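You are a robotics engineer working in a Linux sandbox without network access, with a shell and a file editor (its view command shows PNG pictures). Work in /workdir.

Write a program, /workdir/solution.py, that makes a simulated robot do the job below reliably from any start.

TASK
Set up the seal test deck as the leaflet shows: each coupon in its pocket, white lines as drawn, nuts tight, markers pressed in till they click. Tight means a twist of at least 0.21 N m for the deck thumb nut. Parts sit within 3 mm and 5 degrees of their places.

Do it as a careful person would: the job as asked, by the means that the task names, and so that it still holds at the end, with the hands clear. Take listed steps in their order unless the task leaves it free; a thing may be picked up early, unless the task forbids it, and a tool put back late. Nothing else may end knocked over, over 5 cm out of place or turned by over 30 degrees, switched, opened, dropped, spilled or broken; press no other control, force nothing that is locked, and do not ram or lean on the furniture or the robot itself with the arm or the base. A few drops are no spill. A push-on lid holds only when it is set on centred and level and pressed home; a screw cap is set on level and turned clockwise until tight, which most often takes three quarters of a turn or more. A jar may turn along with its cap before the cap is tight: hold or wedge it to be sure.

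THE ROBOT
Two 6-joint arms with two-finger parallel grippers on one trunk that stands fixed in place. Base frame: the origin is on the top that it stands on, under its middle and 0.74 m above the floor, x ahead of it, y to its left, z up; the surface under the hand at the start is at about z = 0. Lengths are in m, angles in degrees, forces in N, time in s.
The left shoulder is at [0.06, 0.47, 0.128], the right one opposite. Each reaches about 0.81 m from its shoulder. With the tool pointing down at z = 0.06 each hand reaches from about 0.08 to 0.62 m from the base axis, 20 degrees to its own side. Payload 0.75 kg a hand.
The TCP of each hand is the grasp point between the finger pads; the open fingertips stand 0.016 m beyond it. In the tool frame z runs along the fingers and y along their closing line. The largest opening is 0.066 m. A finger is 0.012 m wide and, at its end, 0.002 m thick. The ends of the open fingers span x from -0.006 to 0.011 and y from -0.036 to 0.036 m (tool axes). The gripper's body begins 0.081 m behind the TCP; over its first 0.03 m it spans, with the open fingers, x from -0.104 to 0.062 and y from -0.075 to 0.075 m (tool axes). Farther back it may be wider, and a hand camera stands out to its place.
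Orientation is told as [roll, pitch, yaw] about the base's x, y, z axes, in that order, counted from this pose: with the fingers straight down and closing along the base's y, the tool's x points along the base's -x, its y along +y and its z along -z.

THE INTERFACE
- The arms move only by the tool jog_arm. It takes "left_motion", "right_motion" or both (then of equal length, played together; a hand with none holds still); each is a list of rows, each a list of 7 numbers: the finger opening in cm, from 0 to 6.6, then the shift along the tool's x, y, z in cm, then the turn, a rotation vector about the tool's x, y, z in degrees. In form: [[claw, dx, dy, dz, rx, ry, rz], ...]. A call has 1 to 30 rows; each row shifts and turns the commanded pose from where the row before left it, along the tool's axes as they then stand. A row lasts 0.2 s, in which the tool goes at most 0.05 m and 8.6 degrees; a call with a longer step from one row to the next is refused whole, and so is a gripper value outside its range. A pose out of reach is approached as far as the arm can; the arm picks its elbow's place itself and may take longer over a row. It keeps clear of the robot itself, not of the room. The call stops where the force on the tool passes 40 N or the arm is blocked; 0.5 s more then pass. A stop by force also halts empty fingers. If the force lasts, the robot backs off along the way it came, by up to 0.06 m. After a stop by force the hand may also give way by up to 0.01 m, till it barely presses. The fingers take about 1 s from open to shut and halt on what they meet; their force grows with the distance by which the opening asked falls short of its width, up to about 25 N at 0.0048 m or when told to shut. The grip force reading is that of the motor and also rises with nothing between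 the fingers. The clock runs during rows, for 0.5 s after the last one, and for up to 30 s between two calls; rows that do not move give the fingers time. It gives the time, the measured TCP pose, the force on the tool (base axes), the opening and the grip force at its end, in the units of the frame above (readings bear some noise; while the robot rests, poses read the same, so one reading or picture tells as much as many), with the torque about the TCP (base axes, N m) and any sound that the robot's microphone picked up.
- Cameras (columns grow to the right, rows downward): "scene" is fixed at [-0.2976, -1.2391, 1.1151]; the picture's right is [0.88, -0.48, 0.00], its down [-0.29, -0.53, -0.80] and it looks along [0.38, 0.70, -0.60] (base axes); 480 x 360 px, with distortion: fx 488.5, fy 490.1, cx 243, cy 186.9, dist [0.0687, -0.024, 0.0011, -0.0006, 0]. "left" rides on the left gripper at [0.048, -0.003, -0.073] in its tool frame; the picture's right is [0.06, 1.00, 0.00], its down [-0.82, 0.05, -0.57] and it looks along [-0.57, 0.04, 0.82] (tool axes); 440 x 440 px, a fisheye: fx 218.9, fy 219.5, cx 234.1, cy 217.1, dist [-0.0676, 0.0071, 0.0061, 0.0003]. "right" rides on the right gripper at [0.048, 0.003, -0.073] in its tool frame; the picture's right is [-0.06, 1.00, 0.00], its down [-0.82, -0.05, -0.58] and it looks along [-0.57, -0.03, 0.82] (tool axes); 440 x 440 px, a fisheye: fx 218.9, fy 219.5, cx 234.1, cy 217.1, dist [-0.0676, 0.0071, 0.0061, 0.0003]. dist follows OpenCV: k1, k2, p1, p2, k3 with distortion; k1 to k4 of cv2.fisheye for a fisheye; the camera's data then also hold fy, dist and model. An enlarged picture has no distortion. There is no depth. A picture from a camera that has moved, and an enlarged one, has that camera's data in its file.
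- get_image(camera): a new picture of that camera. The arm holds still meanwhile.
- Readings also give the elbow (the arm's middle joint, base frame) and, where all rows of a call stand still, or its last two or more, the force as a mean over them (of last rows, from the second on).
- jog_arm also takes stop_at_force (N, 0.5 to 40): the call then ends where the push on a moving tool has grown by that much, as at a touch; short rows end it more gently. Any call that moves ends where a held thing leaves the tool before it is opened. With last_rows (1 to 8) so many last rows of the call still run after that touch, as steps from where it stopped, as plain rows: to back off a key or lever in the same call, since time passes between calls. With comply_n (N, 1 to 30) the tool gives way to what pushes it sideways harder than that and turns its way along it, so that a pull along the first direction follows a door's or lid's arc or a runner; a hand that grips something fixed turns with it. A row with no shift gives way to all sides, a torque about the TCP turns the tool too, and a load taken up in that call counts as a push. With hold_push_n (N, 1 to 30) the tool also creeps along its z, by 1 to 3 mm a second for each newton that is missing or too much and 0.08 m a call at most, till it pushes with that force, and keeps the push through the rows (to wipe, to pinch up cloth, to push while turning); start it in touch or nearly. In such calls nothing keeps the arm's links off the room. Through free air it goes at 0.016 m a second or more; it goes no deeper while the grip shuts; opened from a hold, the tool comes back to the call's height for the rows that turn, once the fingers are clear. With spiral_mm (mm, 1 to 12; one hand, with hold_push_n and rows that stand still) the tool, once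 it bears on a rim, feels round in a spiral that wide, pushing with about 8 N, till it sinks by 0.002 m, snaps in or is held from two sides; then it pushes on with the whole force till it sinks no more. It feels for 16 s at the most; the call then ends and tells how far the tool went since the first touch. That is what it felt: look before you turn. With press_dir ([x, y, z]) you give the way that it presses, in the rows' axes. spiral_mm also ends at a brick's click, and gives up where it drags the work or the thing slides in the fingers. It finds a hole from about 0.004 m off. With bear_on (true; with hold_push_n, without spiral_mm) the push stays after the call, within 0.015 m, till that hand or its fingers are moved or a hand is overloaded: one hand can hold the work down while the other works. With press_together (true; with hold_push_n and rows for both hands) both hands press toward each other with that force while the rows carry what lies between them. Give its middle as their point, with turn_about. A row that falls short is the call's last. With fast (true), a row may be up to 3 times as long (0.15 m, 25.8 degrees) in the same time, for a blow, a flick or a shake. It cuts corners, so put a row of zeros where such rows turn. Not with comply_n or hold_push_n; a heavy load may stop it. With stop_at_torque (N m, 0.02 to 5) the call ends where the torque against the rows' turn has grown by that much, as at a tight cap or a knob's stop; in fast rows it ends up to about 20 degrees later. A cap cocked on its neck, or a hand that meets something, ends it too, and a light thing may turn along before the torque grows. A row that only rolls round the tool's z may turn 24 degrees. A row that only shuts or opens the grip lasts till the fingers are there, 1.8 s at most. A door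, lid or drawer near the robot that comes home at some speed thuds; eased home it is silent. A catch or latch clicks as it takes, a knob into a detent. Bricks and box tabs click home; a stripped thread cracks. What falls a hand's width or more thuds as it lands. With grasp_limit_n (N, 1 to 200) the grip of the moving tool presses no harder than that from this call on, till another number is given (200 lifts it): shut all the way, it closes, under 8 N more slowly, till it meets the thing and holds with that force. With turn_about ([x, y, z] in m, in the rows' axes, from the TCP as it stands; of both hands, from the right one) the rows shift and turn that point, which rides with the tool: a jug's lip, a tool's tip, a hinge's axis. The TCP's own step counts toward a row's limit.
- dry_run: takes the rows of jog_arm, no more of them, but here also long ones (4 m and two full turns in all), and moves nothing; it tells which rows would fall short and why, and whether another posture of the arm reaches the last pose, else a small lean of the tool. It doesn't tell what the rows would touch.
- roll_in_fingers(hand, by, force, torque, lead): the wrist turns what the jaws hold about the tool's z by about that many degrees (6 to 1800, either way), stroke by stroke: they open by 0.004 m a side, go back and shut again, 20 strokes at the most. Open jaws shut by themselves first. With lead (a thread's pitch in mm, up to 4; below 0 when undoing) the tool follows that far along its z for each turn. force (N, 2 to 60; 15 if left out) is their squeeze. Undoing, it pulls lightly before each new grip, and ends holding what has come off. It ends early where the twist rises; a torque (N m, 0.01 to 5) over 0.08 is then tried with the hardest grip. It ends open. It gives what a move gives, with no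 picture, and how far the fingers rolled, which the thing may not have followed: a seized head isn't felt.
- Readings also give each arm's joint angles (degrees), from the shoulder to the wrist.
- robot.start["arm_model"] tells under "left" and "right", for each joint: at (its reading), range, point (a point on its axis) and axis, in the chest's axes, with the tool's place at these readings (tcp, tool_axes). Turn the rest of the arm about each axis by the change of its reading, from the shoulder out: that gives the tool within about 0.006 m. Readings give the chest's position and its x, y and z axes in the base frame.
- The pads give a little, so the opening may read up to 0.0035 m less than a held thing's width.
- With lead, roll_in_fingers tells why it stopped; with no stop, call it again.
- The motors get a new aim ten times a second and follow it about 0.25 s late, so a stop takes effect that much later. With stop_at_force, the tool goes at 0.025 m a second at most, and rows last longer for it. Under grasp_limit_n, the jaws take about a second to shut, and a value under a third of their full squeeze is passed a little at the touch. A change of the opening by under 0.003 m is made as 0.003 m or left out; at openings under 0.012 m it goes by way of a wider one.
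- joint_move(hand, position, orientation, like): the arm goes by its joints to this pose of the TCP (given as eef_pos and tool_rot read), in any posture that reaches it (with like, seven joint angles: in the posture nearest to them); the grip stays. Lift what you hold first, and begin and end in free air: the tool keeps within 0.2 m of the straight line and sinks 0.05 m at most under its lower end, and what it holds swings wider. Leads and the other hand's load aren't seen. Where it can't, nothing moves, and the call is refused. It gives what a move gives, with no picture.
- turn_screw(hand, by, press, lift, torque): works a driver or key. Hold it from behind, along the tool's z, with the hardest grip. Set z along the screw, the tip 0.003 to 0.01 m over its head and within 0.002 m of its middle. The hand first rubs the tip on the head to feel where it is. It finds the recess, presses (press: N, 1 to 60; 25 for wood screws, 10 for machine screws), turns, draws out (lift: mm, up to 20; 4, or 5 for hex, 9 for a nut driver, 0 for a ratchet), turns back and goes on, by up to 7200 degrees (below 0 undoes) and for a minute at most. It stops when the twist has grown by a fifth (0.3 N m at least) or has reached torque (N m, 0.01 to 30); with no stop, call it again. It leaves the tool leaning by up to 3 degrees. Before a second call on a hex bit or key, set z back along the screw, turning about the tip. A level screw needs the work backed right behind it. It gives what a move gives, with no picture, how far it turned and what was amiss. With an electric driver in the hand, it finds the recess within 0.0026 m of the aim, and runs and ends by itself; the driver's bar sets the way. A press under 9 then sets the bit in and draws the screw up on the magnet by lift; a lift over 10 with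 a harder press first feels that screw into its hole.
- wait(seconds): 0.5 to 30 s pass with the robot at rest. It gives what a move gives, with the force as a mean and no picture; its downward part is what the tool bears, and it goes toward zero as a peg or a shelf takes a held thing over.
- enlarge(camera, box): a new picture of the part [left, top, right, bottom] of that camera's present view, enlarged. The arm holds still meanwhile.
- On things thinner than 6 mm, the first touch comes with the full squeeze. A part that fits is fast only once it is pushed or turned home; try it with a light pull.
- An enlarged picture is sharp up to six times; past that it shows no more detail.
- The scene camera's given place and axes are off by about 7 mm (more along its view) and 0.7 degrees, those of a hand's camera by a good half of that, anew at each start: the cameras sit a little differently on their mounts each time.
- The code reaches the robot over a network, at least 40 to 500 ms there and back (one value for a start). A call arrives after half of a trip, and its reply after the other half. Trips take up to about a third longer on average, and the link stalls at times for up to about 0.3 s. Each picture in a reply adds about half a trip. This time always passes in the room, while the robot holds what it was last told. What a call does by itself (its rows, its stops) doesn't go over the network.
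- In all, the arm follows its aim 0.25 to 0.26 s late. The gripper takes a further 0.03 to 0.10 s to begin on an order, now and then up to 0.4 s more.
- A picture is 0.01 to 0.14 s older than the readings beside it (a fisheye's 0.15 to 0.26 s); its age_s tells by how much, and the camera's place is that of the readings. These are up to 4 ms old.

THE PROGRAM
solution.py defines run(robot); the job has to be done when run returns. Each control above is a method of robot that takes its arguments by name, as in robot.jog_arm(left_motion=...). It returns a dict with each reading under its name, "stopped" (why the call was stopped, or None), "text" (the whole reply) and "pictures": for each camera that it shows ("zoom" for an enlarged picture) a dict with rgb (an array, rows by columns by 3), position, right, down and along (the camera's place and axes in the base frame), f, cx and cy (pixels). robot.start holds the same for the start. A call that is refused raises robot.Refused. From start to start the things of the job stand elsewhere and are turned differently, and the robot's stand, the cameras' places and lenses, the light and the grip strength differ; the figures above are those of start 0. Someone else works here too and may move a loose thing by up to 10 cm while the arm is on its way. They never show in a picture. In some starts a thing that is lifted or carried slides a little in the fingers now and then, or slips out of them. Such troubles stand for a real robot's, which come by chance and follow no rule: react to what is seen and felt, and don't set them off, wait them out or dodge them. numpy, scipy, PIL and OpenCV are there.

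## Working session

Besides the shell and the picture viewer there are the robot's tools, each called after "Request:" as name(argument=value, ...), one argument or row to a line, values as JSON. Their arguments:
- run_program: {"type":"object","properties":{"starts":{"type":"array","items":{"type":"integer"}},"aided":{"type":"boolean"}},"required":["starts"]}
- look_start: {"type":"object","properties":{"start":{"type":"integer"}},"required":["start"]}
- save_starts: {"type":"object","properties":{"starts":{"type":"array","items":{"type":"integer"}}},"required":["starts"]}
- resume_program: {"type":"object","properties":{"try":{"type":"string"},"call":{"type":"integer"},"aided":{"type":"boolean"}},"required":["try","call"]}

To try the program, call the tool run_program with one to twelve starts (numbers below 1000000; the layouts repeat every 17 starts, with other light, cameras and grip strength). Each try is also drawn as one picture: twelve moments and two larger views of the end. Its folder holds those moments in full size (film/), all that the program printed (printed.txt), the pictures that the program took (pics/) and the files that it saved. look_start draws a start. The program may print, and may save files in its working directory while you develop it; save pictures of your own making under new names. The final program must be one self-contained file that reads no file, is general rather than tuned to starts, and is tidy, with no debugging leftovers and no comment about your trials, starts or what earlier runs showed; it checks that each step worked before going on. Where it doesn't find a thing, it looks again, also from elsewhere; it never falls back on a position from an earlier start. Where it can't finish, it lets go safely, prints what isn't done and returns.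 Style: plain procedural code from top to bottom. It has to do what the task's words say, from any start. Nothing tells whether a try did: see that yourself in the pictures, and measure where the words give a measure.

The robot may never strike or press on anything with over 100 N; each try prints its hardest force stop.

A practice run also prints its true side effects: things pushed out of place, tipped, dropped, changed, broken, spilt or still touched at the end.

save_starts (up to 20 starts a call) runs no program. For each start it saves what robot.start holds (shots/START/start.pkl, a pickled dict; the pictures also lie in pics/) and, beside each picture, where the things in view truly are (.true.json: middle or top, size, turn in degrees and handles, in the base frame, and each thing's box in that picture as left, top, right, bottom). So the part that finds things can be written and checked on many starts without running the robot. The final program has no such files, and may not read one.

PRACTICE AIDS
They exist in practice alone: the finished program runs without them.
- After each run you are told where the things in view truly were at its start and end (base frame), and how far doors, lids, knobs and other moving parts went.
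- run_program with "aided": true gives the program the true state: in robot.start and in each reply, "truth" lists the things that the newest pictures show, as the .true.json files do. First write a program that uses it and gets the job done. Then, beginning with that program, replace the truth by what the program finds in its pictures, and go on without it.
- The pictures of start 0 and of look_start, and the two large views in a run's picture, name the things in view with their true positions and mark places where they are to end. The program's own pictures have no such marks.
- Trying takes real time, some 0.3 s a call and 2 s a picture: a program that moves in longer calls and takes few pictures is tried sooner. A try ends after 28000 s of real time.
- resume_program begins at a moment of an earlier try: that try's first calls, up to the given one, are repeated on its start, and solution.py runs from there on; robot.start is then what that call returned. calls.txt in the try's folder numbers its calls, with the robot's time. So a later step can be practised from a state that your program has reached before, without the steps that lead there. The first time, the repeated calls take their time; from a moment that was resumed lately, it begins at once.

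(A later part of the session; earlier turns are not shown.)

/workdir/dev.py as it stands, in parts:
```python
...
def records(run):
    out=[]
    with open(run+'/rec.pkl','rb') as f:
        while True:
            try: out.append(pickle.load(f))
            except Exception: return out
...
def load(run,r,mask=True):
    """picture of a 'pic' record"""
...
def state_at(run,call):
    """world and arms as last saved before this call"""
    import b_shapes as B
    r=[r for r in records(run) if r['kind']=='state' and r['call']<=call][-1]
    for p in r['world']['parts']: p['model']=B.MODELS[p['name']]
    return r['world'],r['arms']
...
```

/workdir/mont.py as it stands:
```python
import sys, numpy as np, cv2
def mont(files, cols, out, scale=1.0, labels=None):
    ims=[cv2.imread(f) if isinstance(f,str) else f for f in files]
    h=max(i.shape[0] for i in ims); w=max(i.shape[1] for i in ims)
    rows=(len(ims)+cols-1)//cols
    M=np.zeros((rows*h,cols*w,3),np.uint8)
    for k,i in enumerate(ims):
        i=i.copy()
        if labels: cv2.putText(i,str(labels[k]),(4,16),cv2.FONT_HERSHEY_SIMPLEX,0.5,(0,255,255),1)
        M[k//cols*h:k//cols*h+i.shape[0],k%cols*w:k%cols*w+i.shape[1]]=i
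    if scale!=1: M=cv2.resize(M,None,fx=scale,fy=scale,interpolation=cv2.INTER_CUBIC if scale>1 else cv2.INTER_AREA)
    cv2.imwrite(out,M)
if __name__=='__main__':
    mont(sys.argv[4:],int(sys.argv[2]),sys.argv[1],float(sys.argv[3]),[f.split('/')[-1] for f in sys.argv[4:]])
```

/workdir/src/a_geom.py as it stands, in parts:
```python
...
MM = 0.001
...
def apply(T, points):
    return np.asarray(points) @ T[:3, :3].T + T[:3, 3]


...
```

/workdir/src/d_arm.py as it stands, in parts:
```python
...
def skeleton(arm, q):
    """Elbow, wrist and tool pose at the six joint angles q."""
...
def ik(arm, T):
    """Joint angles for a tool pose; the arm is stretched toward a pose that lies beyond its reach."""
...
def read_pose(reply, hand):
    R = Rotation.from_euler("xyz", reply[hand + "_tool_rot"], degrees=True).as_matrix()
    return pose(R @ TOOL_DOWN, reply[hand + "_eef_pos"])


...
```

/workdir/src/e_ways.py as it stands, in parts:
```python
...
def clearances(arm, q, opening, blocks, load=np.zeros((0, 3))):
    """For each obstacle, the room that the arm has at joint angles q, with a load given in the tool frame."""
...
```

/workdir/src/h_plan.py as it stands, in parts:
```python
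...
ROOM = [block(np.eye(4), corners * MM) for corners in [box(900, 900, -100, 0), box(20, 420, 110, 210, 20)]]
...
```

```bash
cd /workdir && cat src/i_survey.py src/j_move.py src/k_fit.py src/m_main.py src/x_try.py
```

```text
from h_plan import *
# ---------------------------------------------------------------- keeping track of the parts

TABLE_VIEWS = [((0.27, 0.22, 0.22), -20, -10), ((0.21, 0.22, 0.22), -120, 0), ((0.32, 0.38, 0.22), -160, 10),
               ((0.40, 0.32, 0.22), -90, -10), ((0.45, 0.27, 0.22), 20, 10), ((0.38, 0.40, 0.22), 90, 5),
               ((0.49, 0.42, 0.21), -25, 0), ((0.30, 0.40, 0.22), 0, -15)]
SURE, LIKELY = 0.62, 0.45


def middle(part):
    return apply(part["T"], part["model"]["middle"])


def known(world, without=None):
    return [(part["model"], part["T"]) for part in world["parts"] if part["T"] is not None and part is not without]


def find_missing(world, pics, least=LIKELY):
    """Looks in the pictures for the parts whose place isn't known, the coloured ones first."""
    view = mosaic(pics, 0.02)
    for part in sorted(world["parts"], key=lambda part: (part["model"]["colour"] not in COLOURS) + (part["model"]["kind"] != "coupon")):
        if part["T"] is None and not part["in_hand"]:
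            found = search(world, part["model"], pics, view, known(world))
            if found and found[0][1] > least:
                part["T"], part["score"] = found[0]
                part["doubts"] *= 0
                part["pics"] = showing(part["model"], middle(part), pics, tall_things(world), 4)
                seen(part["name"], part["T"], [], part["score"])  #DEV
            log("find", part["name"], [(np.round(T[:3, 3] / MM).tolist(), round(angle(T[:3, 2], EZ)), round(s, 2)) for T, s in found[:2]])  #DEV


def survey(world, arms, pics, shift=(0, 0, 0)):
    """Looks the table over with both hands, for the furniture and for missing parts."""
    for arm in arms.values():
        pics = pics + list(tour(arm, [(np.add(place, shift), yaw, lean) for place, yaw, lean in TABLE_VIEWS], obstacles(world)))
        travel(arm, parking(arm), obstacles(world))
    if world["furniture"] is None:
        world["furniture"] = find_furniture(pics, world["deck"])
    find_missing(world, pics)


def nearest_variant(model, T, like):
    """Of the poses in which a part looks as at T, the one turned most like another."""
    if not model["turns"]:
        return pose(swing(like[:3, 2], T[:3, 2]) @ like[:3, :3], T[:3, 3])
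    return max(variants(model, T), key=lambda P: P[:3, 0] @ like[:3, 0])


def close_ups(arm, model, T, wide):
    """Enlarged pictures of a part at pose T, then the wide one that was just taken."""
    regions = [model["hull"]] if model["kind"] != "bar" else [model["solids"][1]] + [box(17, 17, 0, 12, x) * MM for x in (140, -140)]
    return [pic for pic in [enlarge(arm, wide, apply(T, points), 0.01) for points in regions] if pic is not None] + [wide]


def at_rest(world, model, T):
    """A round part's pose tipped into its nearest way of lying, if it is near that and its support is level; else None."""
    down = -T[2, :3]
    rest = min([rot(EZ, heading(down) - heading(rest)) @ rest for rest in model["rests"]], key=lambda rest: angle(rest, down))
    centre = apply(T, model["middle"])
    T = pose(swing(T[:3, :3] @ rest, -EZ), centre) @ shifted(T, -centre)
    corners = apply(T, model["hull"])
    floors = {ground(world, p) for p in corners[corners[:, 2] < corners[:, 2].min() + 0.001][::3]}
    return T if angle(rest, down) < 17 and len(floors) == 1 and corners[:, 2].min() < floors.pop() + 0.004 else None


def neighbours(world, place, radius, without=None):
    return [(model, T) for model, T in known(world, without) if np.linalg.norm(T[:3, 3] - place) < radius]


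def inspect(world, arm, part):
    """Looks at a part from where the hand stands and notes its pose; its place is forgotten if it isn't seen."""
    model, before, pics = part["model"], part["T"], [look(arm)]
    cover = neighbours(world, before[:3, 3], 0.17, part)
    crops = cropped(model, middle(part), pics)
    T, score = best_fit(world, model, [before], crops, (8, 5, 3, 1.5, 1), belief(6, 6), cover) if crops else (None, 0)
    if score < 0.75:
        found = search(world, model, pics, mosaic(pics, 0.02), known(world, part))
        T, score = max(found + [(T, score + 0.08)], key=lambda item: item[1])
    if score > 0.3:
        pics = close_ups(arm, model, T, pics[0])
        crops = cropped(model, apply(T, model["middle"]), pics)
    if score > 0.3 and crops:
        if np.linalg.norm(apply(T, model["middle"]) - middle(part)) > 0.008:
            part["pics"] = []
        part["pics"] = crops[-1:] + part["pics"][:4]
        T, score = refine(world, part, T, crops, cover)
        seen(part["name"], T, crops, score)  #DEV
    log("inspect", part["name"], round(score, 2), None if T is None else (np.round(gap(before, nearest_variant(model, T, before))[:3] / MM, 1).tolist(), "turned %.1f tilt %.1f" % (turn_between(model, T, before), angle(T[:3, 2], EZ))))  #DEV
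    part["T"], part["score"] = (nearest_variant(model, T, before), score) if score > LIKELY else (None, 0)
    return pics


def refine(world, part, T, crops, cover):
    """A part's pose and score from close pictures. Its tilt is taken from all views of it, or from how it must lie."""
    model = part["model"]
    if model["kind"] == "coupon":
        starts = [T @ pose(rot(EZ, turn)) for turn in range(0, 360 // model["turns"], 90)]
        return best_fit(world, model, starts, crops, (6, 4, 2, 1.5), belief(6, 6), cover)
    if model["kind"] == "bar":
        starts = [T] + [pose(rot(EZ, heading(T[:3, 0])) @ rot(EX, roll), T[:3, 3]) for roll in (0, 10, -10, 20, -20)]
        T = best_fit(world, model, starts, crops + part["pics"][1:], (5, 3, 2, 1), belief(6, 6), cover)[0]
        return best_fit(world, model, [T], crops, (3, 2, 1.5), belief(3, 1), cover)
    starts = [T] if part["done"] else [T, recognise(world, model, apply(T, model["middle"]), crops[-1:])[0]]
    T = best_fit(world, model, [T for T in starts if T is not None], crops, (6, 4, 2, 1.5), belief(6, 8), cover)[0]
    starts = [nudged(T, np.r_[0, 0, 0, 0.15 * axis]) for axis in (0 * EZ, EX, -EX, EY, -EY)]
    T = best_fit(world, model, starts, part["pics"], (4, 2, 1), belief(6, 10), cover)[0]
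    T, score = best_fit(world, model, [T], crops, (6, 4, 2, 1.5), belief(4, 0.3), cover)
    lying = None if part["done"] else at_rest(world, model, T)
    if lying is not None:
        lying, rest_score = best_fit(world, model, [lying], crops, (4, 2, 1.5), belief(4, (0.05, 0.05, 3)), cover)
        if rest_score > score - 0.12:
            return lying, rest_score
    return T, score
from i_survey import *
# ---------------------------------------------------------------- picking up and setting down

def use(world, arms, arm):
    """Clears the way for one hand by parking the other."""
    for other in arms.values():
        if other is not arm and np.linalg.norm(tool(other)[:3, 3] - parking(other)[:3, 3]) > 0.03:
            travel(other, parking(other), obstacles(world))


def over(arm, T, height):
    """The pose so high over T, or as near to that as the arm reaches."""
    return fk(arm, raised(arm, T, T[2, 3] + height))


def load_pose(arm):
    return tool(arm) @ arm["held"]["in_tool"]


def let_go(world, arm):
    """Opens the fingers a little, lifts the hand clear and notes where the part was left."""
    held = arm["held"]
    held["part"].update(in_hand=False, T=load_pose(arm), pics=[])
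    arm["held"] = None
    set_fingers(arm, max(held["width"], arm["width"]) + 0.009)
    glide(arm, over(arm, tool(arm), 0.055))
    set_fingers(arm, OPEN)


def pick_up(world, move, part):
    """Looks at the part from over it and grips it. Tells whether the hand holds it."""
    arm, grasp, model = move["arm"], move["grasp"], part["model"]
    part["T"] = move["T"]
    T = part["T"] @ grasp["in_part"]
    way = [raised(arm, P, height) for P, height in ((tool(arm), 0.15), (T, 0.15), (T, T[2, 3] + 0.06), (T, 0))]
    if not passable(arm, way) or not travel(arm, over(arm, T, 0.06), obstacles(world)):
        log("no way")  #DEV
        part["doubts"][move["index"]] += 6
        return False
    inspect(world, arm, part)
    if part["T"] is None or np.linalg.norm(part["T"][:3, 3] - move["T"][:3, 3]) > 0.012 or turn_between(model, part["T"], move["T"]) > 12:
        return False
    T, blocks = part["T"] @ grasp["in_part"], obstacles(world, part)[1:]
    openings = [min(OPEN, grasp["width"] + spare) for spare in dict(bar=(0.026, 0.018), marker=(0.018,)).get(model["kind"], ()) + (GAP_TO_GRASP,)]
    arm["opening"] = max(openings, key=lambda opening: min(0.008, clearances(arm, ik(arm, T), opening, blocks).min()))
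    glide(arm, over(arm, T, 0.025))
    settle(arm, over(arm, T, 0.025), 2)
    reached = glide(arm, T, 0.01) and settle(arm, T, 1.2)
    log("at grasp", np.round(gap(T, tool(arm))[:3] / MM, 1), arm["force"], arm["opening"])  #DEV
    arm["held"] = dict(part=part, model=model, width=grasp["width"], in_tool=inv(tool(arm)) @ part["T"])
    if reached:
        set_fingers(arm, 0)
    log("shut", arm["width"])  #DEV
    if not reached or not holding(arm):
        part["doubts"][move["index"]] += 1
        let_go(world, arm)
        return False
    arm["held"]["in_tool"] = squared(arm["held"]["in_tool"], grasp, model)
    part.update(in_hand=True, T=None, doubts=0 * part["doubts"])
    glide(arm, over(arm, tool(arm), 0.025), 0.012)
    return True


def squared(in_tool, grasp, model):
    """A part's pose in the hand once the jaws have centred it and set it square between them."""
    across = in_tool[:3, :3] @ grasp["in_part"][:3, 1] if model["turns"] else EY - in_tool[:3, 2] * in_tool[1, 2]
    centre = apply(in_tool, grasp["centre"])
    return pose(swing(across, EY), centre * [1, 0, 1]) @ shifted(in_tool, -centre)


def measure_hold(world, arm):
    """Measures how the held part sits in the hand, in which it may have slid. Gives the pictures, or None."""
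    held, wide, hand = arm["held"], look(arm), tool(arm)
    model, T, axes = held["model"], load_pose(arm), np.kron(np.eye(2), hand[:3, :3])
    prior = axes @ belief((3, 0.3, 3), (0.5, 5, 0.5)) @ axes.T
    pics = close_ups(arm, model, T, wide)
    crops = cropped(model, apply(T, model["middle"]), pics)
    slides = [pose(rot(EY, turn), np.multiply(shift, MM)) for turn, shift in
              [(0, (0, 0, 0)), (0, (0, 0, 6)), (0, (0, 0, -5)), (0, (5, 0, 0)), (0, (-5, 0, 0)), (12, (0, 0, 0)), (-12, (0, 0, 0))]]
    fits = [fit(model, hand @ slide @ held["in_tool"], crops, (5, 3, 2, 1.5), prior, anchor=T)[:2] for slide in slides]
    T, score = max([(fits[0][0], fits[0][1] + 0.04)] + fits[1:], key=lambda item: item[1])
    seen("held " + held["part"]["name"], T, pics, score)  #DEV
    change = gap(held["in_tool"], inv(hand) @ T)  #DEV
    log("hold", round(score, 2), np.round(change[:3] / MM, 1), np.round(np.degrees(change[3:]), 1), "w", arm["width"], [round(s, 2) for _, s in fits])  #DEV
    if score > 0.35:
        held["in_tool"] = inv(hand) @ T
        return pics


def measure_deck(world, arm, pics):
    """The deck's pose as this hand sees it from here, or None."""
    cover = neighbours(world, world["deck"][:3, 3], 0.25) + ([] if arm["held"] is None else [(arm["held"]["model"], load_pose(arm))])
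    T = fit(DECK, world["deck"], pics[-1:], (6, 3, 1.5), belief(3, 1), cover)[0]
    T, score, _ = fit(DECK, T, pics, (3, 1.5, 1), belief(3, 1), cover, world["deck"])
    seen("deck", T, pics, score)  #DEV
    change = gap(world["deck"], T)  #DEV
    log("deck", round(score, 2), np.round(change[:3] / MM, 1), np.round(np.degrees(change[3:]), 1))  #DEV
    return T if score > 0.3 else None


def press(arm, newtons, rows, way=-EZ, **options):
    """Creeps along a way of the base frame till the tool pushes with so many newtons."""
    arm["slack"] = np.zeros(6)
    return jog(arm, still(arm, rows), hold_push_n=newtons, press_dir=[float(x) for x in tool(arm)[:3, :3].T @ way], **options)


def best_hold(world, arm, target):
    """The variant of a target pose to which the hand can best bring what it holds, looking inward; and the cost."""
    held, blocks = arm["held"], np.array(obstacles(world))
    inward = (world["deck"][:3, 3] - target[:3, 3]) * [2, 2, 0]
    tools = [(T, T @ inv(held["in_tool"])) for T in variants(held["model"], target)]
    return min(((T, access(arm, P, held["width"] + 0.008, blocks) + inward @ P[:3, 0]) for T, P in tools), key=lambda item: item[1])


def set_down(world, arm, target):
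    """Sets the held part down on the table."""
    held = arm["held"]
    T = best_hold(world, arm, target)[0]
    travel(arm, shifted(T, EZ * 0.02) @ inv(held["in_tool"]), obstacles(world))
    if holding(arm):
        measure_hold(world, arm)
        settle(arm, shifted(T, EZ * 0.004) @ inv(held["in_tool"]), 2)
        press(arm, 2, 5)
        log("set down", np.round(gap(T, load_pose(arm))[:3] / MM, 1), arm["force"])  #DEV
    let_go(world, arm)
from j_move import *
# ---------------------------------------------------------------- fitting the parts to the deck

PITCH, THREAD, TWIST = 0.00125, 0.0065, 0.32


def lifted(arm, T, height):
    """The tool pose that has the held part so high over pose T."""
    return T @ pose(p=EZ * height) @ inv(arm["held"]["in_tool"])


def height_over(arm, T):
    return (load_pose(arm)[:3, 3] - T[:3, 3]) @ T[:3, 2]


def where(arm, T, word=""):  #DEV
    d = gap(T, load_pose(arm))  #DEV
    log("  at", word, np.round(d[:3] / MM, 1), np.round(np.degrees(d[3:]), 1), arm["force"], arm["width"])  #DEV


def line_up(world, arm, goal, height):
    """Brings the held part over its pose on the deck, going by pictures of both. Gives that pose, or None."""
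    held = arm["held"]
    T, cost = best_hold(world, arm, world["deck"] @ goal)
    log("line up", held["part"]["name"], round(cost, 1))  #DEV
    goal = inv(world["deck"]) @ T
    for _ in range(3):
        before = held["in_tool"]
        arrived = cost < np.inf and travel(arm, lifted(arm, T, height), obstacles(world))
        pics = measure_hold(world, arm) if arrived and holding(arm) else None
        deck = None if pics is None else measure_deck(world, arm, pics)
        if deck is None:
            return None
        T = nearest_variant(held["model"], deck @ goal, load_pose(arm))
        if np.abs(apply(before, held["model"]["hull"]) - apply(held["in_tool"], held["model"]["hull"])).max() < 0.004:
            break
    return T


def lower(arm, T, start, end):
    """Lines the held part up closely at one height over pose T, and lowers it straight to another."""
    glide(arm, lifted(arm, T, start), 0.01)
    settle(arm, lifted(arm, T, start), 0.9, 6, 0.3)
    where(arm, T, "over")  #DEV
    glide(arm, lifted(arm, T, end), 0.004)
    where(arm, T, "down")  #DEV
    return height_over(arm, T)


def seat_coupon(world, arm, goal):
    T = line_up(world, arm, goal, 0.028)
    if T is None:
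        return False
    if lower(arm, T, 0.0115, -0.002) > 0.0025:
        press(arm, 8, 10, spiral_mm=3)
        where(arm, T, "spiral")  #DEV
    return True


def seat_bar(world, arm, goal):
    T = line_up(world, arm, goal, 0.046)
    if T is None:
        return False
    lower(arm, T, 0.036, 0.027)
    if lower(arm, T, 0.0245, 0.014) < 0.0165:
        glide(arm, lifted(arm, T, -0.002), 0.004)
    if height_over(arm, T) > 0.003:
        press(arm, 8, 10, spiral_mm=3)
        where(arm, T, "spiral")  #DEV
    return True


def screw_on(world, arm, goal):
    """Sets a nut on its stud and rolls it down till the twist is reached."""
    T = line_up(world, arm, goal, 0.028)
    if T is None:
        return False
    if lower(arm, T, 0.0125, 0.004) > THREAD + 0.0015:
        press(arm, 6, 8, spiral_mm=3)
        where(arm, T, "spiral")  #DEV
    height = height_over(arm, T)
    for _ in range(7):
        reply = take_readings(arm, arm["robot"].roll_in_fingers(hand=arm["hand"], by=480, force=15, torque=TWIST, lead=PITCH / MM))
        where(arm, T, "rolled")  #DEV
        if reply["stopped"]:
            return "torque asked" in reply["stopped"]
        height = max(0, height - PITCH * reply["fingers rolled"] / 360)
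        arm["opening"], arm["slack"] = arm["width"], np.zeros(6)
        settle(arm, lifted(arm, nearest_variant(arm["held"]["model"], T, load_pose(arm)), height + 0.001), 1.5, 3)
    return False


def press_in(world, arm, goal):
    T = line_up(world, arm, goal, 0.025)
    if T is None:
        return False
    if lower(arm, T, 0.0105, 0.001) > 0.0055:
        press(arm, 6, 8, spiral_mm=3)
        where(arm, T, "spiral")  #DEV
    press(arm, 18, 10)
    where(arm, T, "press")  #DEV
    return True


def is_seated(world, arm, part, goal):
    """Looks whether a part has its pose on the deck. Along the line of sight a picture tells less."""
    part["done"] = True
    pics = inspect(world, arm, part)
    deck = measure_deck(world, arm, pics)
    if part["T"] is None or deck is None:
        return False
    model, T = part["model"], nearest_variant(part["model"], deck @ goal, part["T"])
    miss = middle(part) - apply(T, model["middle"])
    sight = unit(middle(part) - pics[-1]["T"][:3, 3])
    log("seated?", part["name"], np.round(miss / MM, 1), "along %.1f across %.1f turn %.1f" % (miss @ sight / MM, np.linalg.norm(np.cross(miss, sight)) / MM, turn_between(model, T, part["T"])))  #DEV
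    return abs(miss @ sight) < 0.006 and np.linalg.norm(np.cross(miss, sight)) < 0.0022 and turn_between(model, T, part["T"]) < 4.5
from k_fit import *
# ---------------------------------------------------------------- the job

FITTERS = dict(coupon=seat_coupon, bar=seat_bar, nut=screw_on, marker=press_in)


def carry_out(world, arms, name, goal):
    """Brings a part of this name to its pose on the deck. Tells whether it is seen to be there."""
    searches = 0
    for _ in range(14):
        save_state(world, arms, name)  #DEV
        spare = [part for part in world["parts"] if part["name"] == name and not part["done"]]
        moves = [(plan(world, arms, part, world["deck"] @ goal), part) for part in spare if part["T"] is not None]
        moves = [item for item in moves if item[0] is not None]
        if not moves:
            searches += 1
            if searches > 2:
                return False
            for part in spare:
                part["T"] = None
            survey(world, arms, [], (0.03 * (searches - 1), 0, 0))
            continue
        move, part = min(moves, key=lambda item: item[0]["cost"])
        arm = move["arm"]
        log("=== ", name, arm["hand"], "final" if move["final"] else "relay", round(move["cost"], 1), "lean", round(angle((move["T"] @ move["grasp"]["in_part"])[:3, 2], -EZ)), "grasp", move["index"])  #DEV
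        use(world, arms, arm)
        if not pick_up(world, move, part):
            continue
        if not move["final"]:
            set_down(world, arm, move["target"])
            continue
        save_state(world, arms, name + " held")  #DEV
        fitted = FITTERS[part["model"]["kind"]](world, arm, goal)
        let_go(world, arm)
        part["done"] = fitted and is_seated(world, arm, part, goal)
        if part["done"]:
            part["T"] = nearest_variant(part["model"], world["deck"] @ goal, part["T"])
            return True
    return False


def run(robot):
    robot = Spy(robot)  #DEV
    arms = {hand: new_arm(robot, hand) for hand in HANDS} if not RESUME else None
    parts = [dict(name=name, model=MODELS[name], T=None, score=0, pics=[], in_hand=False, done=False,
                  doubts=np.zeros(2 * len(GRASPS[MODELS[name]["kind"]]))) for name, _ in STEPS]
    world = dict(deck=None, furniture=None, parts=parts)
    if RESUME:
        world, arms = load_state(robot, MODELS, GRASPS)
    else:
        for arm in arms.values():
            travel(arm, parking(arm), obstacles(world))
        world["deck"], pics = calibrate(arms, obstacles(world))
        survey(world, arms, pics)
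    for name, goal in STEPS[sum(part["done"] for part in world["parts"]):]:
        if not carry_out(world, arms, name, goal):
            print("Not done:", name)
            break
    use(world, arms, None)
    log("wall", time.time() - DEV["t0"])  #DEV
def truth(arm, names=("deck thumb nut", "deck plate")):
    r = arm["robot"].get_image(camera=arm["hand"])
    return [(t["name"][5:9], t["centre"], t["yaw"]) for t in r.get("truth", []) if t["name"] in names and t["centre"][2] > 0.02]


def run(robot):
    robot = Spy(robot)
    world, arms = load_state(robot, MODELS, GRASPS)
    arm = [a for a in arms.values() if a["held"] is not None][0]
    goal = goal_pose(*STUDS[0], 28)
    T = line_up(world, arm, goal, 0.028)
    if lower(arm, T, 0.0145, 0.006) > 0.0105:
        press(arm, 6, 8, spiral_mm=3)
    where(arm, T, "start")
    log(truth(arm), arm["q"])
    h = height_over(arm, T)
    def roll(deg, step, **o):
        n = int(np.ceil(abs(deg) / step))
        r = jog(arm, [[100 * arm["opening"], 0, 0, 0, 0, 0, deg / n]] * n, **o)
        return r
    for k in range(12):
        q6 = arm["q"][5]
        r = roll(140 - q6, 24, stop_at_torque=0.1)
        turned = arm["q"][5] - q6
        h -= 0.00125 * turned / 360
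        where(arm, T, "rolled %.0f h %.1f" % (turned, h / MM))
        log(r[arm["hand"] + "_moment"], r["stopped"], truth(arm))
        stop = r["stopped"]
        set_fingers(arm, 0.038)
        roll(-140 - arm["q"][5], 24)
        arm["slack"] = np.zeros(6) if stop else arm["slack"]
        settle(arm, lifted(arm, nearest_variant(arm["held"]["model"], T, load_pose(arm)), max(h, 0) + 0.0005), 1.5, 3)
        set_fingers(arm, 0)
        if stop and h < 0.003:
            break
    for tq in (0.15, 0.22, 0.3, 0.4, 0.5, 0.7):
        q6 = arm["q"][5]
        r = roll(60, 3, stop_at_torque=tq)
        where(arm, T, "tight %.2f %.0f" % (tq, arm["q"][5] - q6))
        log(r[arm["hand"] + "_moment"], r["stopped"], truth(arm))
        if arm["q"][5] > 100:
            break
    set_fingers(arm, 0.038)
    log(truth(arm))
```

```bash
cd /workdir; cat dev.py; cat build.py; cat sv.py; cat ed.py; cat lg; ls runs
```

```text
import sys,pickle,time,json,glob,os
sys.path.insert(0,'/workdir/src')
import numpy as np, cv2
from mont import mont
np.set_printoptions(precision=4,suppress=True,linewidth=220)
import z_dev, c_vision as CV, d_arm
z_dev.tool=d_arm.tool; z_dev.DEV['quiet']=True
def records(run):
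    out=[]
    with open(run+'/rec.pkl','rb') as f:
        while True:
            try: out.append(pickle.load(f))
            except Exception: return out
_files={}; _off={}
def load(run,r,mask=True):
    """picture of a 'pic' record"""
    if run not in _files: _files[run]=sorted([f for f in glob.glob(run+'/pics/*.png') if not os.path.basename(f).startswith('000_')],key=lambda f:int(os.path.basename(f).split('_')[0]))
    if run not in _off: _off[run]=len(_files[run])-max(x['id'] for x in records(run) if x['kind']=='pic') if not glob.glob(run+'/pics/000_*') else 0
    f=_files[run][r['id']-1+_off[run]]; p=json.load(open(f[:-3]+'json')); p['rgb']=cv2.imread(f)[:,:,::-1].copy(); p['id']=r['id']
    if 'dist' in p: p['dist']=np.array(p['dist'])
    pic=CV.prepared(p); pic['Tread']=pic['T']; pic['T']=r['T']; pic['q']=r['q']; pic['hand']=r['hand']; pic['tool']=r['tool']; pic['width']=r['width']
    if mask: CV.mask_hand(pic,r['tool'],r['width'])
    return pic
def overlay(pic,items=(),scale=1,flip=True,cover=()):
    im=cv2.resize(pic['rgb'][:,:,::-1].copy(),None,fx=scale,fy=scale,interpolation=cv2.INTER_CUBIC)
    g=255/max(np.percentile(im,99),60); im=np.clip(im*min(g,2.5),0,255).astype(np.uint8)
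    for k,(m,T) in enumerate(items):
        E=CV.visible_edges(m,T,pic,cover)
        if len(E)==0: continue
        for u in CV.project(pic,CV.apply(T,E[:,:3])):
            u=(u+0.5)*scale-0.5
            cv2.circle(im,(int(round(u[0]*16)),int(round(u[1]*16))),12,[(255,255,0),(0,255,0),(255,0,255),(0,255,255)][k%4],-1,cv2.LINE_AA,4)
    return cv2.rotate(im,cv2.ROTATE_180) if flip else im
def state_at(run,call):
    """world and arms as last saved before this call"""
    import b_shapes as B
    r=[r for r in records(run) if r['kind']=='state' and r['call']<=call][-1]
    for p in r['world']['parts']: p['model']=B.MODELS[p['name']]
    return r['world'],r['arms']
def pics_in(run,a,b,arms):
    out=[load(run,r) for r in records(run) if r['kind']=='pic' and a<=r['id']<=b]
    for p in out: p['tint']-=np.float32(arms[p['hand']]['grey'])
    return out
import sys,re
final='--final' in sys.argv
args=[a for a in sys.argv[1:] if a!='--final']
out=[]
for f in args[1:]:
    if final and f=='z_dev': continue
    t=open('/workdir/src/'+f+'.py').read()
    t=re.sub(r'^from [a-z]_\w+ import \*\n','',t,flags=re.M)
    if final: t=re.sub(r'^.*#DEV\n','',t,flags=re.M)
    out.append(t.strip('\n')+'\n')
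open('/workdir/'+args[0],'w').write('\n\n'.join(out))
"""sv.py RUN first last [size] [regex]: pictures first..last with what was seen in them"""
from data import *
import re
run=glob.glob('runs/'+sys.argv[1]+'*')[0] if '_' not in sys.argv[1] else 'runs/'+sys.argv[1]
ids=[]
for a in sys.argv[2].split(','):
    a=[int(x) for x in a.split('-')]; ids+=list(range(a[0],a[-1]+1))
size=int(sys.argv[3]) if len(sys.argv)>3 else 330
R=records(run); P={r['id']:r for r in R if r['kind']=='pic'}; ims=[]; lab=[]
for i in ids:
    if i not in P: continue
    pic=load(run,P[i]); S=[r for r in R if r['kind']=='seen' and i in r['ids']] if 'raw' not in sys.argv else []
    items=[(DECK if r['name']=='deck' else MODELS[r['name'].split()[-1]],r['T']) for r in S if r['T'] is not None]
    ims.append(overlay(pic,items,size/max(pic['free'].shape),cover=[x for x in items if x[0] is not DECK and 0])); lab.append('%d '%i+' '.join('%s %.2f'%(r['name'][:9],r['score']) for r in S))
mont(ims,max(1,min(len(ims),1500//size)),'v/a.png',1,lab)
def sub(f,a,b,c=1):
    p='/workdir/src/'+f+'.py' if '.' not in f else '/workdir/'+f
    s=open(p).read(); assert s.count(a)>=1,(f,a); open(p,'w').write(s.replace(a,b) if c==0 else s.replace(a,b,c))
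def swap(f,name,text):
    """replaces a whole top-level function"""
    import re
    p='/workdir/src/'+f+'.py'; s=open(p).read()
    m=re.search(r'^def %s\(.*?(?=^\S|\Z)'%name,s,flags=re.M|re.S); assert m,(f,name)
    end=m.end(); tail=s[end:]
    open(p,'w').write(s[:m.start()]+(text.strip('\n')+'\n'+('\n\n' if tail else '') if text.strip() else '')+tail)
#!/bin/bash
# lg RUN [first call] [last call] [regex]
f=$(ls -d /workdir/runs/$1* | head -1)/log.txt
sed "s/np.float64//g; s/, 'stops so far[^']*'//; s/  */ /g" $f | grep -v "> [a-z_]* \['stops so far" | awk -v a=${2:-0} -v b=${3:-99999} '{n=substr($1,2)+0; if (n>=a && n<=b) print}' | grep -E "${4:-.}" | if [ -z "$4" ]; then grep -v settle; else cat; fi | cut -c1-${W:-300}
002_start1
003_start0
004_start0
005_start0
006_start0
006_start10
006_start8
007_start17
007_start25
008_start25
009_start18
009_start19
009_start20
009_start21
009_start22
009_start23
009_start24
009_start26
009_start27
009_start28
009_start29
009_start30
010_start31
010_start32
010_start33
011_start34
011_start35
012_start34
013_start36
013_start37
014_start36
```

View /workdir/start0/pics/000_scene.png

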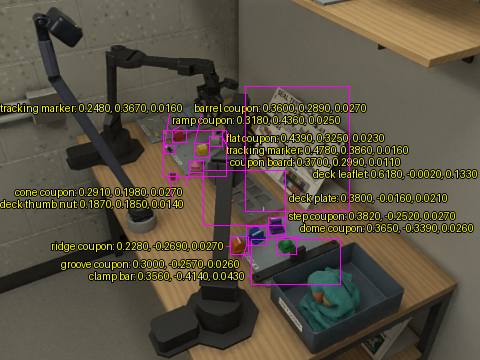

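```bash
cd /workdir && for r in 013_start36 013_start37; do W=260 ./lg $r 0 9999 "spiral|wall|felt|sank" | head -14; done; ./lg 013_start36 0 9999 "\] deck " | awk '{print $5}' | tr '\n' ' '; echo; ./lg 013_start37 0 9999 "\] deck " | awk '{print $5}' | tr '\n' ' '; echo; W=200 ./lg 014_start36 | tail -60
```

```text
[119 256s p44] > jog_arm ['the right tool went since the first touch: [-0.0005, -0.0005, -0.0065]', 'stopped in row 10 (right hand): it sank and bears again, or is held from two sides; the commanded pose is now the measured one']
[119 256s p44] at spiral [ 0.6 -0.2 -0.7] [-0.4 -0.1 -0. ] [-0.1 -0.9 -0.3] 0.0329
[142 300s p50] > jog_arm ['the left tool went since the first touch: [-0.0013, 0.0014, -0.0066]', 'stopped in row 10 (left hand): it sank and bears again, or is held from two sides; the commanded pose is now the measured one']
[142 300s p50] at spiral [-1.6 -0. -0.1] [-0.8 -0.1 -0.4] [ 0.2 -0.5 1.5] 0.0329
[166 346s p56] > jog_arm ['the right tool went since the first touch: [-0.0013, -0.0037, -0.0076]', 'stopped in row 10 (right hand): it sank and bears again, or is held from two sides; the commanded pose is now the measured one']
[166 346s p56] at spiral [ 0.7 -0.6 -0.8] [ 0.7 -0.7 -0. ] [0.6 0.2 3. ] 0.0329
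[191 394s p62] > jog_arm ['the left tool went since the first touch: [-0.0009, 0.0025, -0.0074]', 'stopped in row 10 (left hand): it sank and bears again, or is held from two sides; the commanded pose is now the measured one']
[191 394s p62] at spiral [ 1.2 -0.3 -0.5] [ 0.1 -1.7 -0.1] [ 1.1 -1.6 3.8] 0.0329
[218 443s p68] > jog_arm ['the right tool went since the first touch: [-0.001, -0.0021, -0.0068]', 'stopped in row 10 (right hand): it sank and bears again, or is held from two sides; the commanded pose is now the measured one']
[218 443s p68] at spiral [ 0.9 -0.2 -0.4] [ 1.2 -0.4 0.3] [-1.4 -1.5 -1.5] 0.0331
[243 486s p74] > jog_arm ['the right tool went since the first touch: [-0.0002, -0.0006, -0.0065]', 'stopped in row 10 (right hand): it sank and bears again, or is held from two sides; the commanded pose is now the measured one']
[243 486s p74] at spiral [ 0.3 1.5 -1.2] [ 1.3 -0.3 -0. ] [-0.5 0.6 3.3] 0.0329
[269 546s p80] at spiral [ 0.4 -2.5 -0.6] [-2.5 -0.3 -2.1] [-0.9 -3.4 5.9] 0.0329
[350 666s p103] > jog_arm ['the right tool went since the first touch: [-0.0015, -0.0014, -0.0204]', 'stopped in row 10 (right hand): it sank and bears again, or is held from two sides; the commanded pose is now the measured one']
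[98 191s p38] > jog_arm ['the left tool went since the first touch: [0.0002, 0.0004, -0.0064]', 'stopped in row 8 (left hand): it sank and bears again, or is held from two sides; the commanded pose is now the measured one']
[98 191s p38] at spiral [ 1.5 -0.1 0.5] [-0.4 -0.7 0.2] [-0.8 0.1 3.6] 0.0328
[125 234s p44] > jog_arm ['the right tool went since the first touch: [-0.0015, -0.0015, -0.006]', 'stopped in row 10 (right hand): it sank and bears again, or is held from two sides; the commanded pose is now the measured one']
[125 234s p44] at spiral [-0.2 -0.5 0.4] [ 1.3 -1.1 -0.2] [-2.1 -3.5 -0.8] 0.0328
[189 338s p62] > jog_arm ['the left tool went since the first touch: [-0.0013, 0.0008, -0.0066]', 'stopped in row 10 (left hand): it sank and bears again, or is held from two sides; the commanded pose is now the measured one']
[189 338s p62] at spiral [-0.3 -0.4 -0.6] [-0.3 -0.4 0.2] [ 2.1 -2.9 4. ] 0.0328
[288 481s p88] > jog_arm ['the right tool went since the first touch: [-0.0015, -0.0013, -0.0072]', 'stopped in row 10 (right hand): it sank and bears again, or is held from two sides; the commanded pose is now the measured one']
[288 481s p88] at spiral [ 0.3 1.1 -0.8] [ 1.4 0.8 -0.1] [0.6 0.8 1.1] 0.0328
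[317 537s p96] at spiral [-0.2 -4.1 0.6] [-2.5 -1. -2.3] [ 0.9 -1.5 10.2] 0.0328
[374 615s p110] > jog_arm ['the right tool went since the first touch: [-0.0003, 0.0008, -0.0155]', 'stopped in row 10 (right hand): it sank and bears again, or is held from two sides; the commanded pose is now the measured one']
[374 615s p110] at spiral [0.3 0.3 0.5] [0.5 0.3 0.1] [-1.1 -0.8 1.3] 0.0136
[403 671s p117] > jog_arm ['the left tool went since the first touch: [-0.001, 0.0034, -0.0039]', 'stopped in row 8 (left hand): it sank and bears again, or is held from two sides; the commanded pose is now the measured one']
[403 671s p117] at spiral [0.8 0. 5.3] [-1.8 -1.1 -0.2] [-0.5 1.2 2.4] 0.0276
[444 950s p123] at spiral [ 4.9 1.2 18.5] [-1.5 -0.7 -1.2] [-2.2 -1.6 5.2] 0.0246
0.63 0.61 0.59 0.61 0.65 0.58 0.66 0.68 0.63 0.64 0.64 0.71 0.62 0.61 0.61 0.64 0.77 0.74 0.74 0.74 0.75 0.73 0.5 0.62 0.25 0.52 
0.54 0.57 0.57 0.58 0.64 0.59 0.64 0.58 0.71 0.65 0.64 0.64 0.67 0.62 0.61 0.62 0.64 0.64 0.62 0.61 0.67 0.63 0.62 0.77 0.68 0.48 0.56 0.43 
[369 0s p0] line up nut -0.3
[372 704s p2] hold 0.78 [ 0.2 0.1 -0. ] [0.1 0.1 0. ] w 0.0277 [(0.74), (0.74), (0.74), (0.4), (0.36), (0.74), (0.74)]
[372 704s p2] deck 0.51 [-0.4 -0. 0.5] [-0.1 0.1 -0. ]
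[377 712s p2] at over [ 0.3 -0.2 13.5] [-0.1 0.1 -0.1] [ 1. -1.2 -1.6] 0.0277
[378 714s p2] at down [ 0.2 -1.3 7.7] [-0.2 -0.3 0.2] [-1.2 -0.3 1.6] 0.0277
[378 714s p2] at start [ 0.2 -1.3 7.7] [-0.2 -0.3 0.2] [-1.2 -0.3 1.6] 0.0277
[379 714s p3] [('plat', [0.376, -0.013, 0.021], -94.0), ('thum', [0.386, 0.128, 0.051], -161.0)] [-45.79320854 27.02419831 83.75275689 -1.14644836 68.90135486
 46.92085665]
[380 717s p3] at rolled 92 h 7.4 [-0. -1.3 7.4] [ 0. -0.8 -92. ] [-0.1 1.1 1.9] 0.0277
[381 717s p4] [0.0, 0.03, 0.1] None [('plat', [0.376, -0.013, 0.021], -94.0), ('thum', [0.386, 0.128, 0.051], 107.0)]
[386 730s p4] at rolled 278 h 6.4 [-1.5 -1.1 6.1] [ -0.2 0.2 -91.5] [-2. -0.2 0.3] 0.0277
[387 730s p5] [0.1, 0.03, 0.08] None [('plat', [0.376, -0.013, 0.021], -94.0), ('thum', [0.386, 0.128, 0.05], -172.0)]
[391 742s p5] at rolled 278 h 5.5 [ 0.9 -1.4 5.6] [ -0. -0.2 -91.7] [ 0.7 -0.6 0.7] 0.0277
[392 742s p6] [0.13, 0.0, 0.06] None [('plat', [0.376, -0.013, 0.021], -94.0), ('thum', [0.386, 0.128, 0.049], -88.0)]
[396 754s p6] at rolled 278 h 4.5 [ 0. -1. 5.3] [ -0.1 0. -91.5] [-0.2 -0.7 -0.2] 0.0279
[397 754s p7] [0.05, -0.05, 0.07] None [('plat', [0.376, -0.013, 0.021], -94.0), ('thum', [0.386, 0.128, 0.048], -5.0)]
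[401 765s p7] at rolled 279 h 3.5 [-0.3 -0.9 4.9] [ -0.1 0. -92. ] [-0.6 -0.2 -0.2] 0.0278
[402 765s p8] [0.06, 0.03, 0.09] None [('plat', [0.376, -0.013, 0.021], -94.0), ('thum', [0.386, 0.128, 0.047], 75.0)]
[406 776s p8] at rolled 279 h 2.6 [-0.7 -1. 4.3] [ -0.1 0.1 -91.7] [-2.2 0.2 0. ] 0.0276
[407 776s p9] [-0.01, -0.02, 0.08] None [('plat', [0.376, -0.013, 0.021], -94.0), ('thum', [0.386, 0.128, 0.046], 157.0)]
[413 790s p9] at rolled 279 h 1.6 [-1.9 -0.6 2.1] [ -0.1 0. -92. ] [ 2.3 -2.3 1.3] 0.0276
[414 790s p10] [-0.09, 0.01, 0.1] None [('plat', [0.375, -0.013, 0.021], -94.0), ('thum', [0.386, 0.129, 0.045], -122.0)]
[421 806s p10] at rolled 278 h 0.6 [-1.2 -0.8 3.7] [ -0.5 0.1 -92. ] [-2.9 1.7 0.3] 0.0276
[422 806s p11] [0.13, 0.02, 0.11] None [('plat', [0.375, -0.013, 0.021], -94.0), ('thum', [0.386, 0.129, 0.044], -39.0)]
[429 819s p11] > jog_arm ['stopped in row 9 (left hand): the torque grew by the amount asked; the commanded pose is now the measured one']
[429 819s p11] at rolled 154 h 0.1 [-0.4 -0.8 1. ] [ 0.3 0.3 32.7] [-1.5 1.7 1. ] 0.0277
[430 819s p12] [-0.06, 0.06, -0.08] stopped in row 9 (left hand): the torque grew by the amount asked; the commanded pose is now the measured one [('plat', [0.375, -0.013, 0.021], -94.0), ('thum', [0.
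[434 828s p12] > jog_arm ['stopped in row 4 (left hand): the torque grew by the amount asked; the commanded pose is now the measured one']
[434 828s p12] at tight 0.15 9 [-0.5 -1.2 0.8] [ 0.2 0.6 178.9] [-0.3 -0.8 1.3] 0.0277
[435 828s p13] [0.0, 0.1, -0.21] stopped in row 4 (left hand): the torque grew by the amount asked; the commanded pose is now the measured one [('plat', [0.375, -0.013, 0.021], -94.0), ('thum', [0.386
[436 830s p13] > jog_arm ['stopped in row 3 (left hand): the torque grew by the amount asked; the commanded pose is now the measured one']
[436 830s p13] at tight 0.22 6 [-0.6 -1.2 0.8] [ 0.4 0.8 173.2] [ 0.8 -1.2 0.5] 0.0277
[437 830s p14] [0.02, 0.17, -0.12] stopped in row 3 (left hand): the torque grew by the amount asked; the commanded pose is now the measured one [('plat', [0.375, -0.013, 0.021], -94.0), ('thum', [0.3
[438 832s p14] > jog_arm ['stopped in row 3 (left hand): the torque grew by the amount asked; the commanded pose is now the measured one']
[438 832s p14] at tight 0.30 5 [-0.6 -1. 0.8] [ 0.5 0.9 168.3] [-0.1 0.2 0.9] 0.0277
[439 832s p15] [0.04, 0.0, -0.17] stopped in row 3 (left hand): the torque grew by the amount asked; the commanded pose is now the measured one [('plat', [0.375, -0.013, 0.021], -94.0), ('thum', [0.38
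[440 839s p15] at tight 0.40 58 [-9.4 -3. 0.8] [ 1.9 1.2 109.4] [-9. 4.6 4.7] 0.0251
[441 839s p16] [0.09, -0.02, 0.19] None [('plat', [0.375, -0.013, 0.021], -94.0), ('thum', [0.386, 0.129, 0.043], 178.0)]
[442 845s p16] at tight 0.50 60 [-4.6 10.2 0.6] [ 2.5 1.1 49.8] [-11.9 13.9 9.4] 0.0112
[443 845s p17] [-0.15, -0.05, 0.15] None [('plat', [0.381, -0.016, 0.021], -96.0), ('thum', [0.396, 0.125, 0.043], 173.0)]
[444 848s p17] > jog_arm ['stopped in row 8 (left hand): the held thing left the tool; the commanded pose is now the measured one']
[444 848s p17] at tight 0.70 22 [ 1.2 16.6 1. ] [ 2.6 1. 28.6] [-0.1 -0.4 0.3] 0.0
[445 848s p18] [-0.04, -0.01, -0.02] stopped in row 8 (left hand): the held thing left the tool; the commanded pose is now the measured one [('plat', [0.381, -0.016, 0.021], -97.0), ('thum', [0.397, 0
[447 851s p19] [('plat', [0.381, -0.016, 0.021], -97.0), ('thum', [0.397, 0.125, 0.043], 173.0)]
```

```bash
cd /workdir && W=230 ./lg 013_start36 440 9999 "body|no way|===|stop " | head -40
```

```text
[441 1009s p122] === nut left final 0.1 lean 2 grasp 0
[466 1055s p126] stop left stopped in row 6 (left hand): the force on the tool passed its limit at 45 N (the readings are from after the stop); the commanded pose is now the measured one ['stopped in row 6 (left hand): the force o
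[471 1121s p126] === nut left final 0.0 lean 2 grasp 0
[475 1126s p128] === nut left relay 4.4 lean 31 grasp 8
[480 1140s p130] > jog_arm ["left hand out of reach, approached as far as the arm can: row 2 (row 2: the arm would meet the robot's body; short by 0.005 m and 1.0 degrees)"]
[480 1140s p130] stop left None ["left hand out of reach, approached as far as the arm can: row 2 (row 2: the arm would meet the robot's body; short by 0.005 m and 1.0 degrees)"]
[481 1141s p130] > jog_arm ["left hand out of reach, approached as far as the arm can: row 1 (row 1: the arm would meet the robot's body; short by 0.007 m and 1.0 degrees)"]
[481 1141s p130] stop left None ["left hand out of reach, approached as far as the arm can: row 1 (row 1: the arm would meet the robot's body; short by 0.007 m and 1.0 degrees)"]
[482 1142s p130] > jog_arm ["left hand out of reach, approached as far as the arm can: row 1 (row 1: the arm would meet the robot's body; short by 0.011 m and 1.0 degrees)"]
[482 1142s p130] stop left None ["left hand out of reach, approached as far as the arm can: row 1 (row 1: the arm would meet the robot's body; short by 0.011 m and 1.0 degrees)"]
[485 1148s p130] === nut right relay 7.3 lean 41 grasp 28
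[486 1151s p130] > jog_arm ["left hand out of reach, approached as far as the arm can: row 2 (row 2: the arm would meet the robot's body; short by 0.014 m and 0.0 degrees)"]
[486 1151s p130] stop left None ["left hand out of reach, approached as far as the arm can: row 2 (row 2: the arm would meet the robot's body; short by 0.014 m and 0.0 degrees)"]
[490 1162s p130] no way
[490 1162s p130] === nut right relay 8.6 lean 41 grasp 29
[491 1162s p130] no way
[491 1162s p130] === nut left relay 12.9 lean 41 grasp 9
[492 1162s p130] no way
[492 1162s p130] === nut right relay 13.3 lean 41 grasp 28
[493 1162s p130] no way
[493 1162s p130] === nut right relay 14.6 lean 41 grasp 29
[494 1162s p130] no way
[494 1162s p130] === nut right relay 17.1 lean 40 grasp 27
```

```bash
cd /workdir && W=250 ./lg 013_start36 471 486 "." | cut -c1-200; python3 - <<'P'
from dev import *
R=records('runs/013_start36')
for r in R:
    if r['kind']=='call' and 475<=r['call']<=482:
        rp=r['reply']; print(r['call'],r['name'],rp.get('left_eef_pos'),rp.get('left_tool_rot'),rp.get('left_joint angles'),rp.get('left_elbow'))
P
```

```text
[471 1121s p126] === nut left final 0.0 lean 2 grasp 0
[475 1126s p128] inspect nut 0.54 ([-34.2, -166.6, -21.0], 'turned 76.7 tilt 79.0')
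[475 1126s p128] === nut left relay 4.4 lean 31 grasp 8
[479 1138s p130] inspect nut 0.53 ([-2.1, 2.9, -4.2], 'turned 9.8 tilt 88.7')
[480 1140s p130] > jog_arm ["left hand out of reach, approached as far as the arm can: row 2 (row 2: the arm would meet the robot's body; short by 0.005 m and 1.0 degrees)"]
[480 1140s p130] stop left None ["left hand out of reach, approached as far as the arm can: row 2 (row 2: the arm would meet the robot's body; short by 0.005 m and 1.0 degrees)"]
[480 1140s p130] settle [ -0.9 4.6 -29.1] [-0.9 -6.37 0.65]
[481 1141s p130] > jog_arm ["left hand out of reach, approached as far as the arm can: row 1 (row 1: the arm would meet the robot's body; short by 0.007 m and 1.0 degrees)"]
[481 1141s p130] stop left None ["left hand out of reach, approached as far as the arm can: row 1 (row 1: the arm would meet the robot's body; short by 0.007 m and 1.0 degrees)"]
[482 1142s p130] > jog_arm ["left hand out of reach, approached as far as the arm can: row 1 (row 1: the arm would meet the robot's body; short by 0.011 m and 1.0 degrees)"]
[482 1142s p130] stop left None ["left hand out of reach, approached as far as the arm can: row 1 (row 1: the arm would meet the robot's body; short by 0.011 m and 1.0 degrees)"]
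[482 1142s p130] at grasp [ 0.9 -4.3 53.6] [ 0.9 -2.8 0.3] 0.0392
[482 1142s p130] shut 0.039
[485 1148s p130] === nut right relay 7.3 lean 41 grasp 28
[486 1151s p130] > jog_arm ["left hand out of reach, approached as far as the arm can: row 2 (row 2: the arm would meet the robot's body; short by 0.014 m and 0.0 degrees)"]
[486 1151s p130] stop left None ["left hand out of reach, approached as far as the arm can: row 2 (row 2: the arm would meet the robot's body; short by 0.014 m and 0.0 degrees)"]
476 dry_run None None None None
477 jog_arm [0.2932, -0.0586, 0.0969] [0.2, 30.3, 176.8] [75.7, 41.2, 0.0, 57.5, -30.1, 73.5, -100.9] [0.12, 0.2351, 0.3149]
480 jog_arm [0.2935, -0.0558, 0.0802] [0.0, 33.3, 177.0] [76.6, 41.2, 0.0, 61.8, -34.1, 70.2, -96.5] [0.1159, 0.2341, 0.315]
481 jog_arm [0.2936, -0.0556, 0.0798] [-0.1, 33.4, 177.0] [76.6, 41.2, 0.0, 61.9, -34.2, 70.2, -96.5] [0.1159, 0.2341, 0.315]
482 jog_arm [0.2935, -0.0555, 0.0797] [-0.1, 33.4, 176.9] [76.6, 41.2, 0.0, 61.9, -34.2, 70.2, -96.5] [0.1159, 0.2341, 0.315]
```

```bash
cd /workdir && cat > /tmp/c.py <<'P'
from dev import *
from h_plan import *
w,A=state_at('runs/013_start36',480)
arm=A['left']
R=records('runs/013_start36')
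for r in R:
    if r['kind']=='call' and r['call'] in (477,480,486,487,488):
        rp=r['reply']; T=read_pose(rp,'left'); q=ik(arm,T)
        e,wr,_=skeleton(arm,q)
        print(r['call'],np.round(clearances(arm,q,0.04,ROOM[:6])*1000), 'wrist',wr, 'rear',apply(T,np.array([[-104,0,-120],[62,0,-90],[0,75,-90],[0,-75,-90]])*MM).round(3).tolist())
P
python3 /tmp/c.py 2>&1 | tail; PYTHONPATH=/workdir python3 /tmp/c.py; python3 -c "
import pickle
d=pickle.load(open('dry.pkl','rb')); print(type(d),len(d)); print(d[0] if isinstance(d,list) else list(d)[:3])" | cut -c1-600
```

```text
477 [82. 81. 23. 65. 23. 23.] wrist [ 0.1926 -0.0523  0.2693] rear [[0.143, -0.05, 0.148], [0.301, -0.059, 0.206], [0.244, -0.131, 0.175], [0.252, 0.019, 0.174]]
480 [66. 77. 18. 59. 18. 19.] wrist [ 0.184  -0.0501  0.2471] rear [[0.141, -0.048, 0.123], [0.296, -0.056, 0.189], [0.24, -0.128, 0.155], [0.248, 0.022, 0.155]]
486 [161.  79.  16.  58.  16.  16.] wrist [ 0.1806 -0.0395  0.3417] rear [[0.137, -0.037, 0.218], [0.292, -0.045, 0.284], [0.237, -0.117, 0.25], [0.245, 0.033, 0.25]]
487 [208. 101.  15.  58.  15.  16.] wrist [ 0.1797 -0.0352  0.3886] rear [[0.137, -0.034, 0.265], [0.292, -0.042, 0.332], [0.236, -0.114, 0.298], [0.245, 0.035, 0.297]]
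488 [259. 179. 381. 323. 324. 325.] wrist [0.303  0.4808 0.4751] rear [[0.407, 0.478, 0.395], [0.241, 0.474, 0.366], [0.301, 0.55, 0.362], [0.304, 0.4, 0.369]]
<class 'list'> 850
('left', array([[  0.55392712, -23.40836375, 111.7488026 ,  -1.52916093,
         93.43600014,  -0.93762534],
       [ -7.93139525, -21.18697509, 115.73260881,  -4.76266969,
         90.41921453,  22.86693497],
       [-16.41671763, -18.96558644, 119.71641503,  -7.99617845,
         87.40242893,  46.67149527],
       [-24.90204001, -16.74419779, 123.70022124, -11.2296872 ,
         84.38564332,  70.47605558],
       [-33.38736239, -14.52280914, 127.68402746, -14.46319596,
         81.36885771,  94.28061589],
       [-41.87268476, -12.30142049, 131.66783367, -17.69670472,
         78.3520721 , 118.08517619],
       [-50.35800714, -10.08003184, 135.65163988, -20.93021348,
         75.3352865 , 141.8897365 ]]), [], 'every row is in reach')Traceback (most recent call last):
  File "/tmp/c.py", line 1, in <module>
    from dev import *
  File "/workdir/dev.py", line 3, in <module>
    import numpy as np, cv2
ModuleNotFoundError: No module named 'cv2'
```

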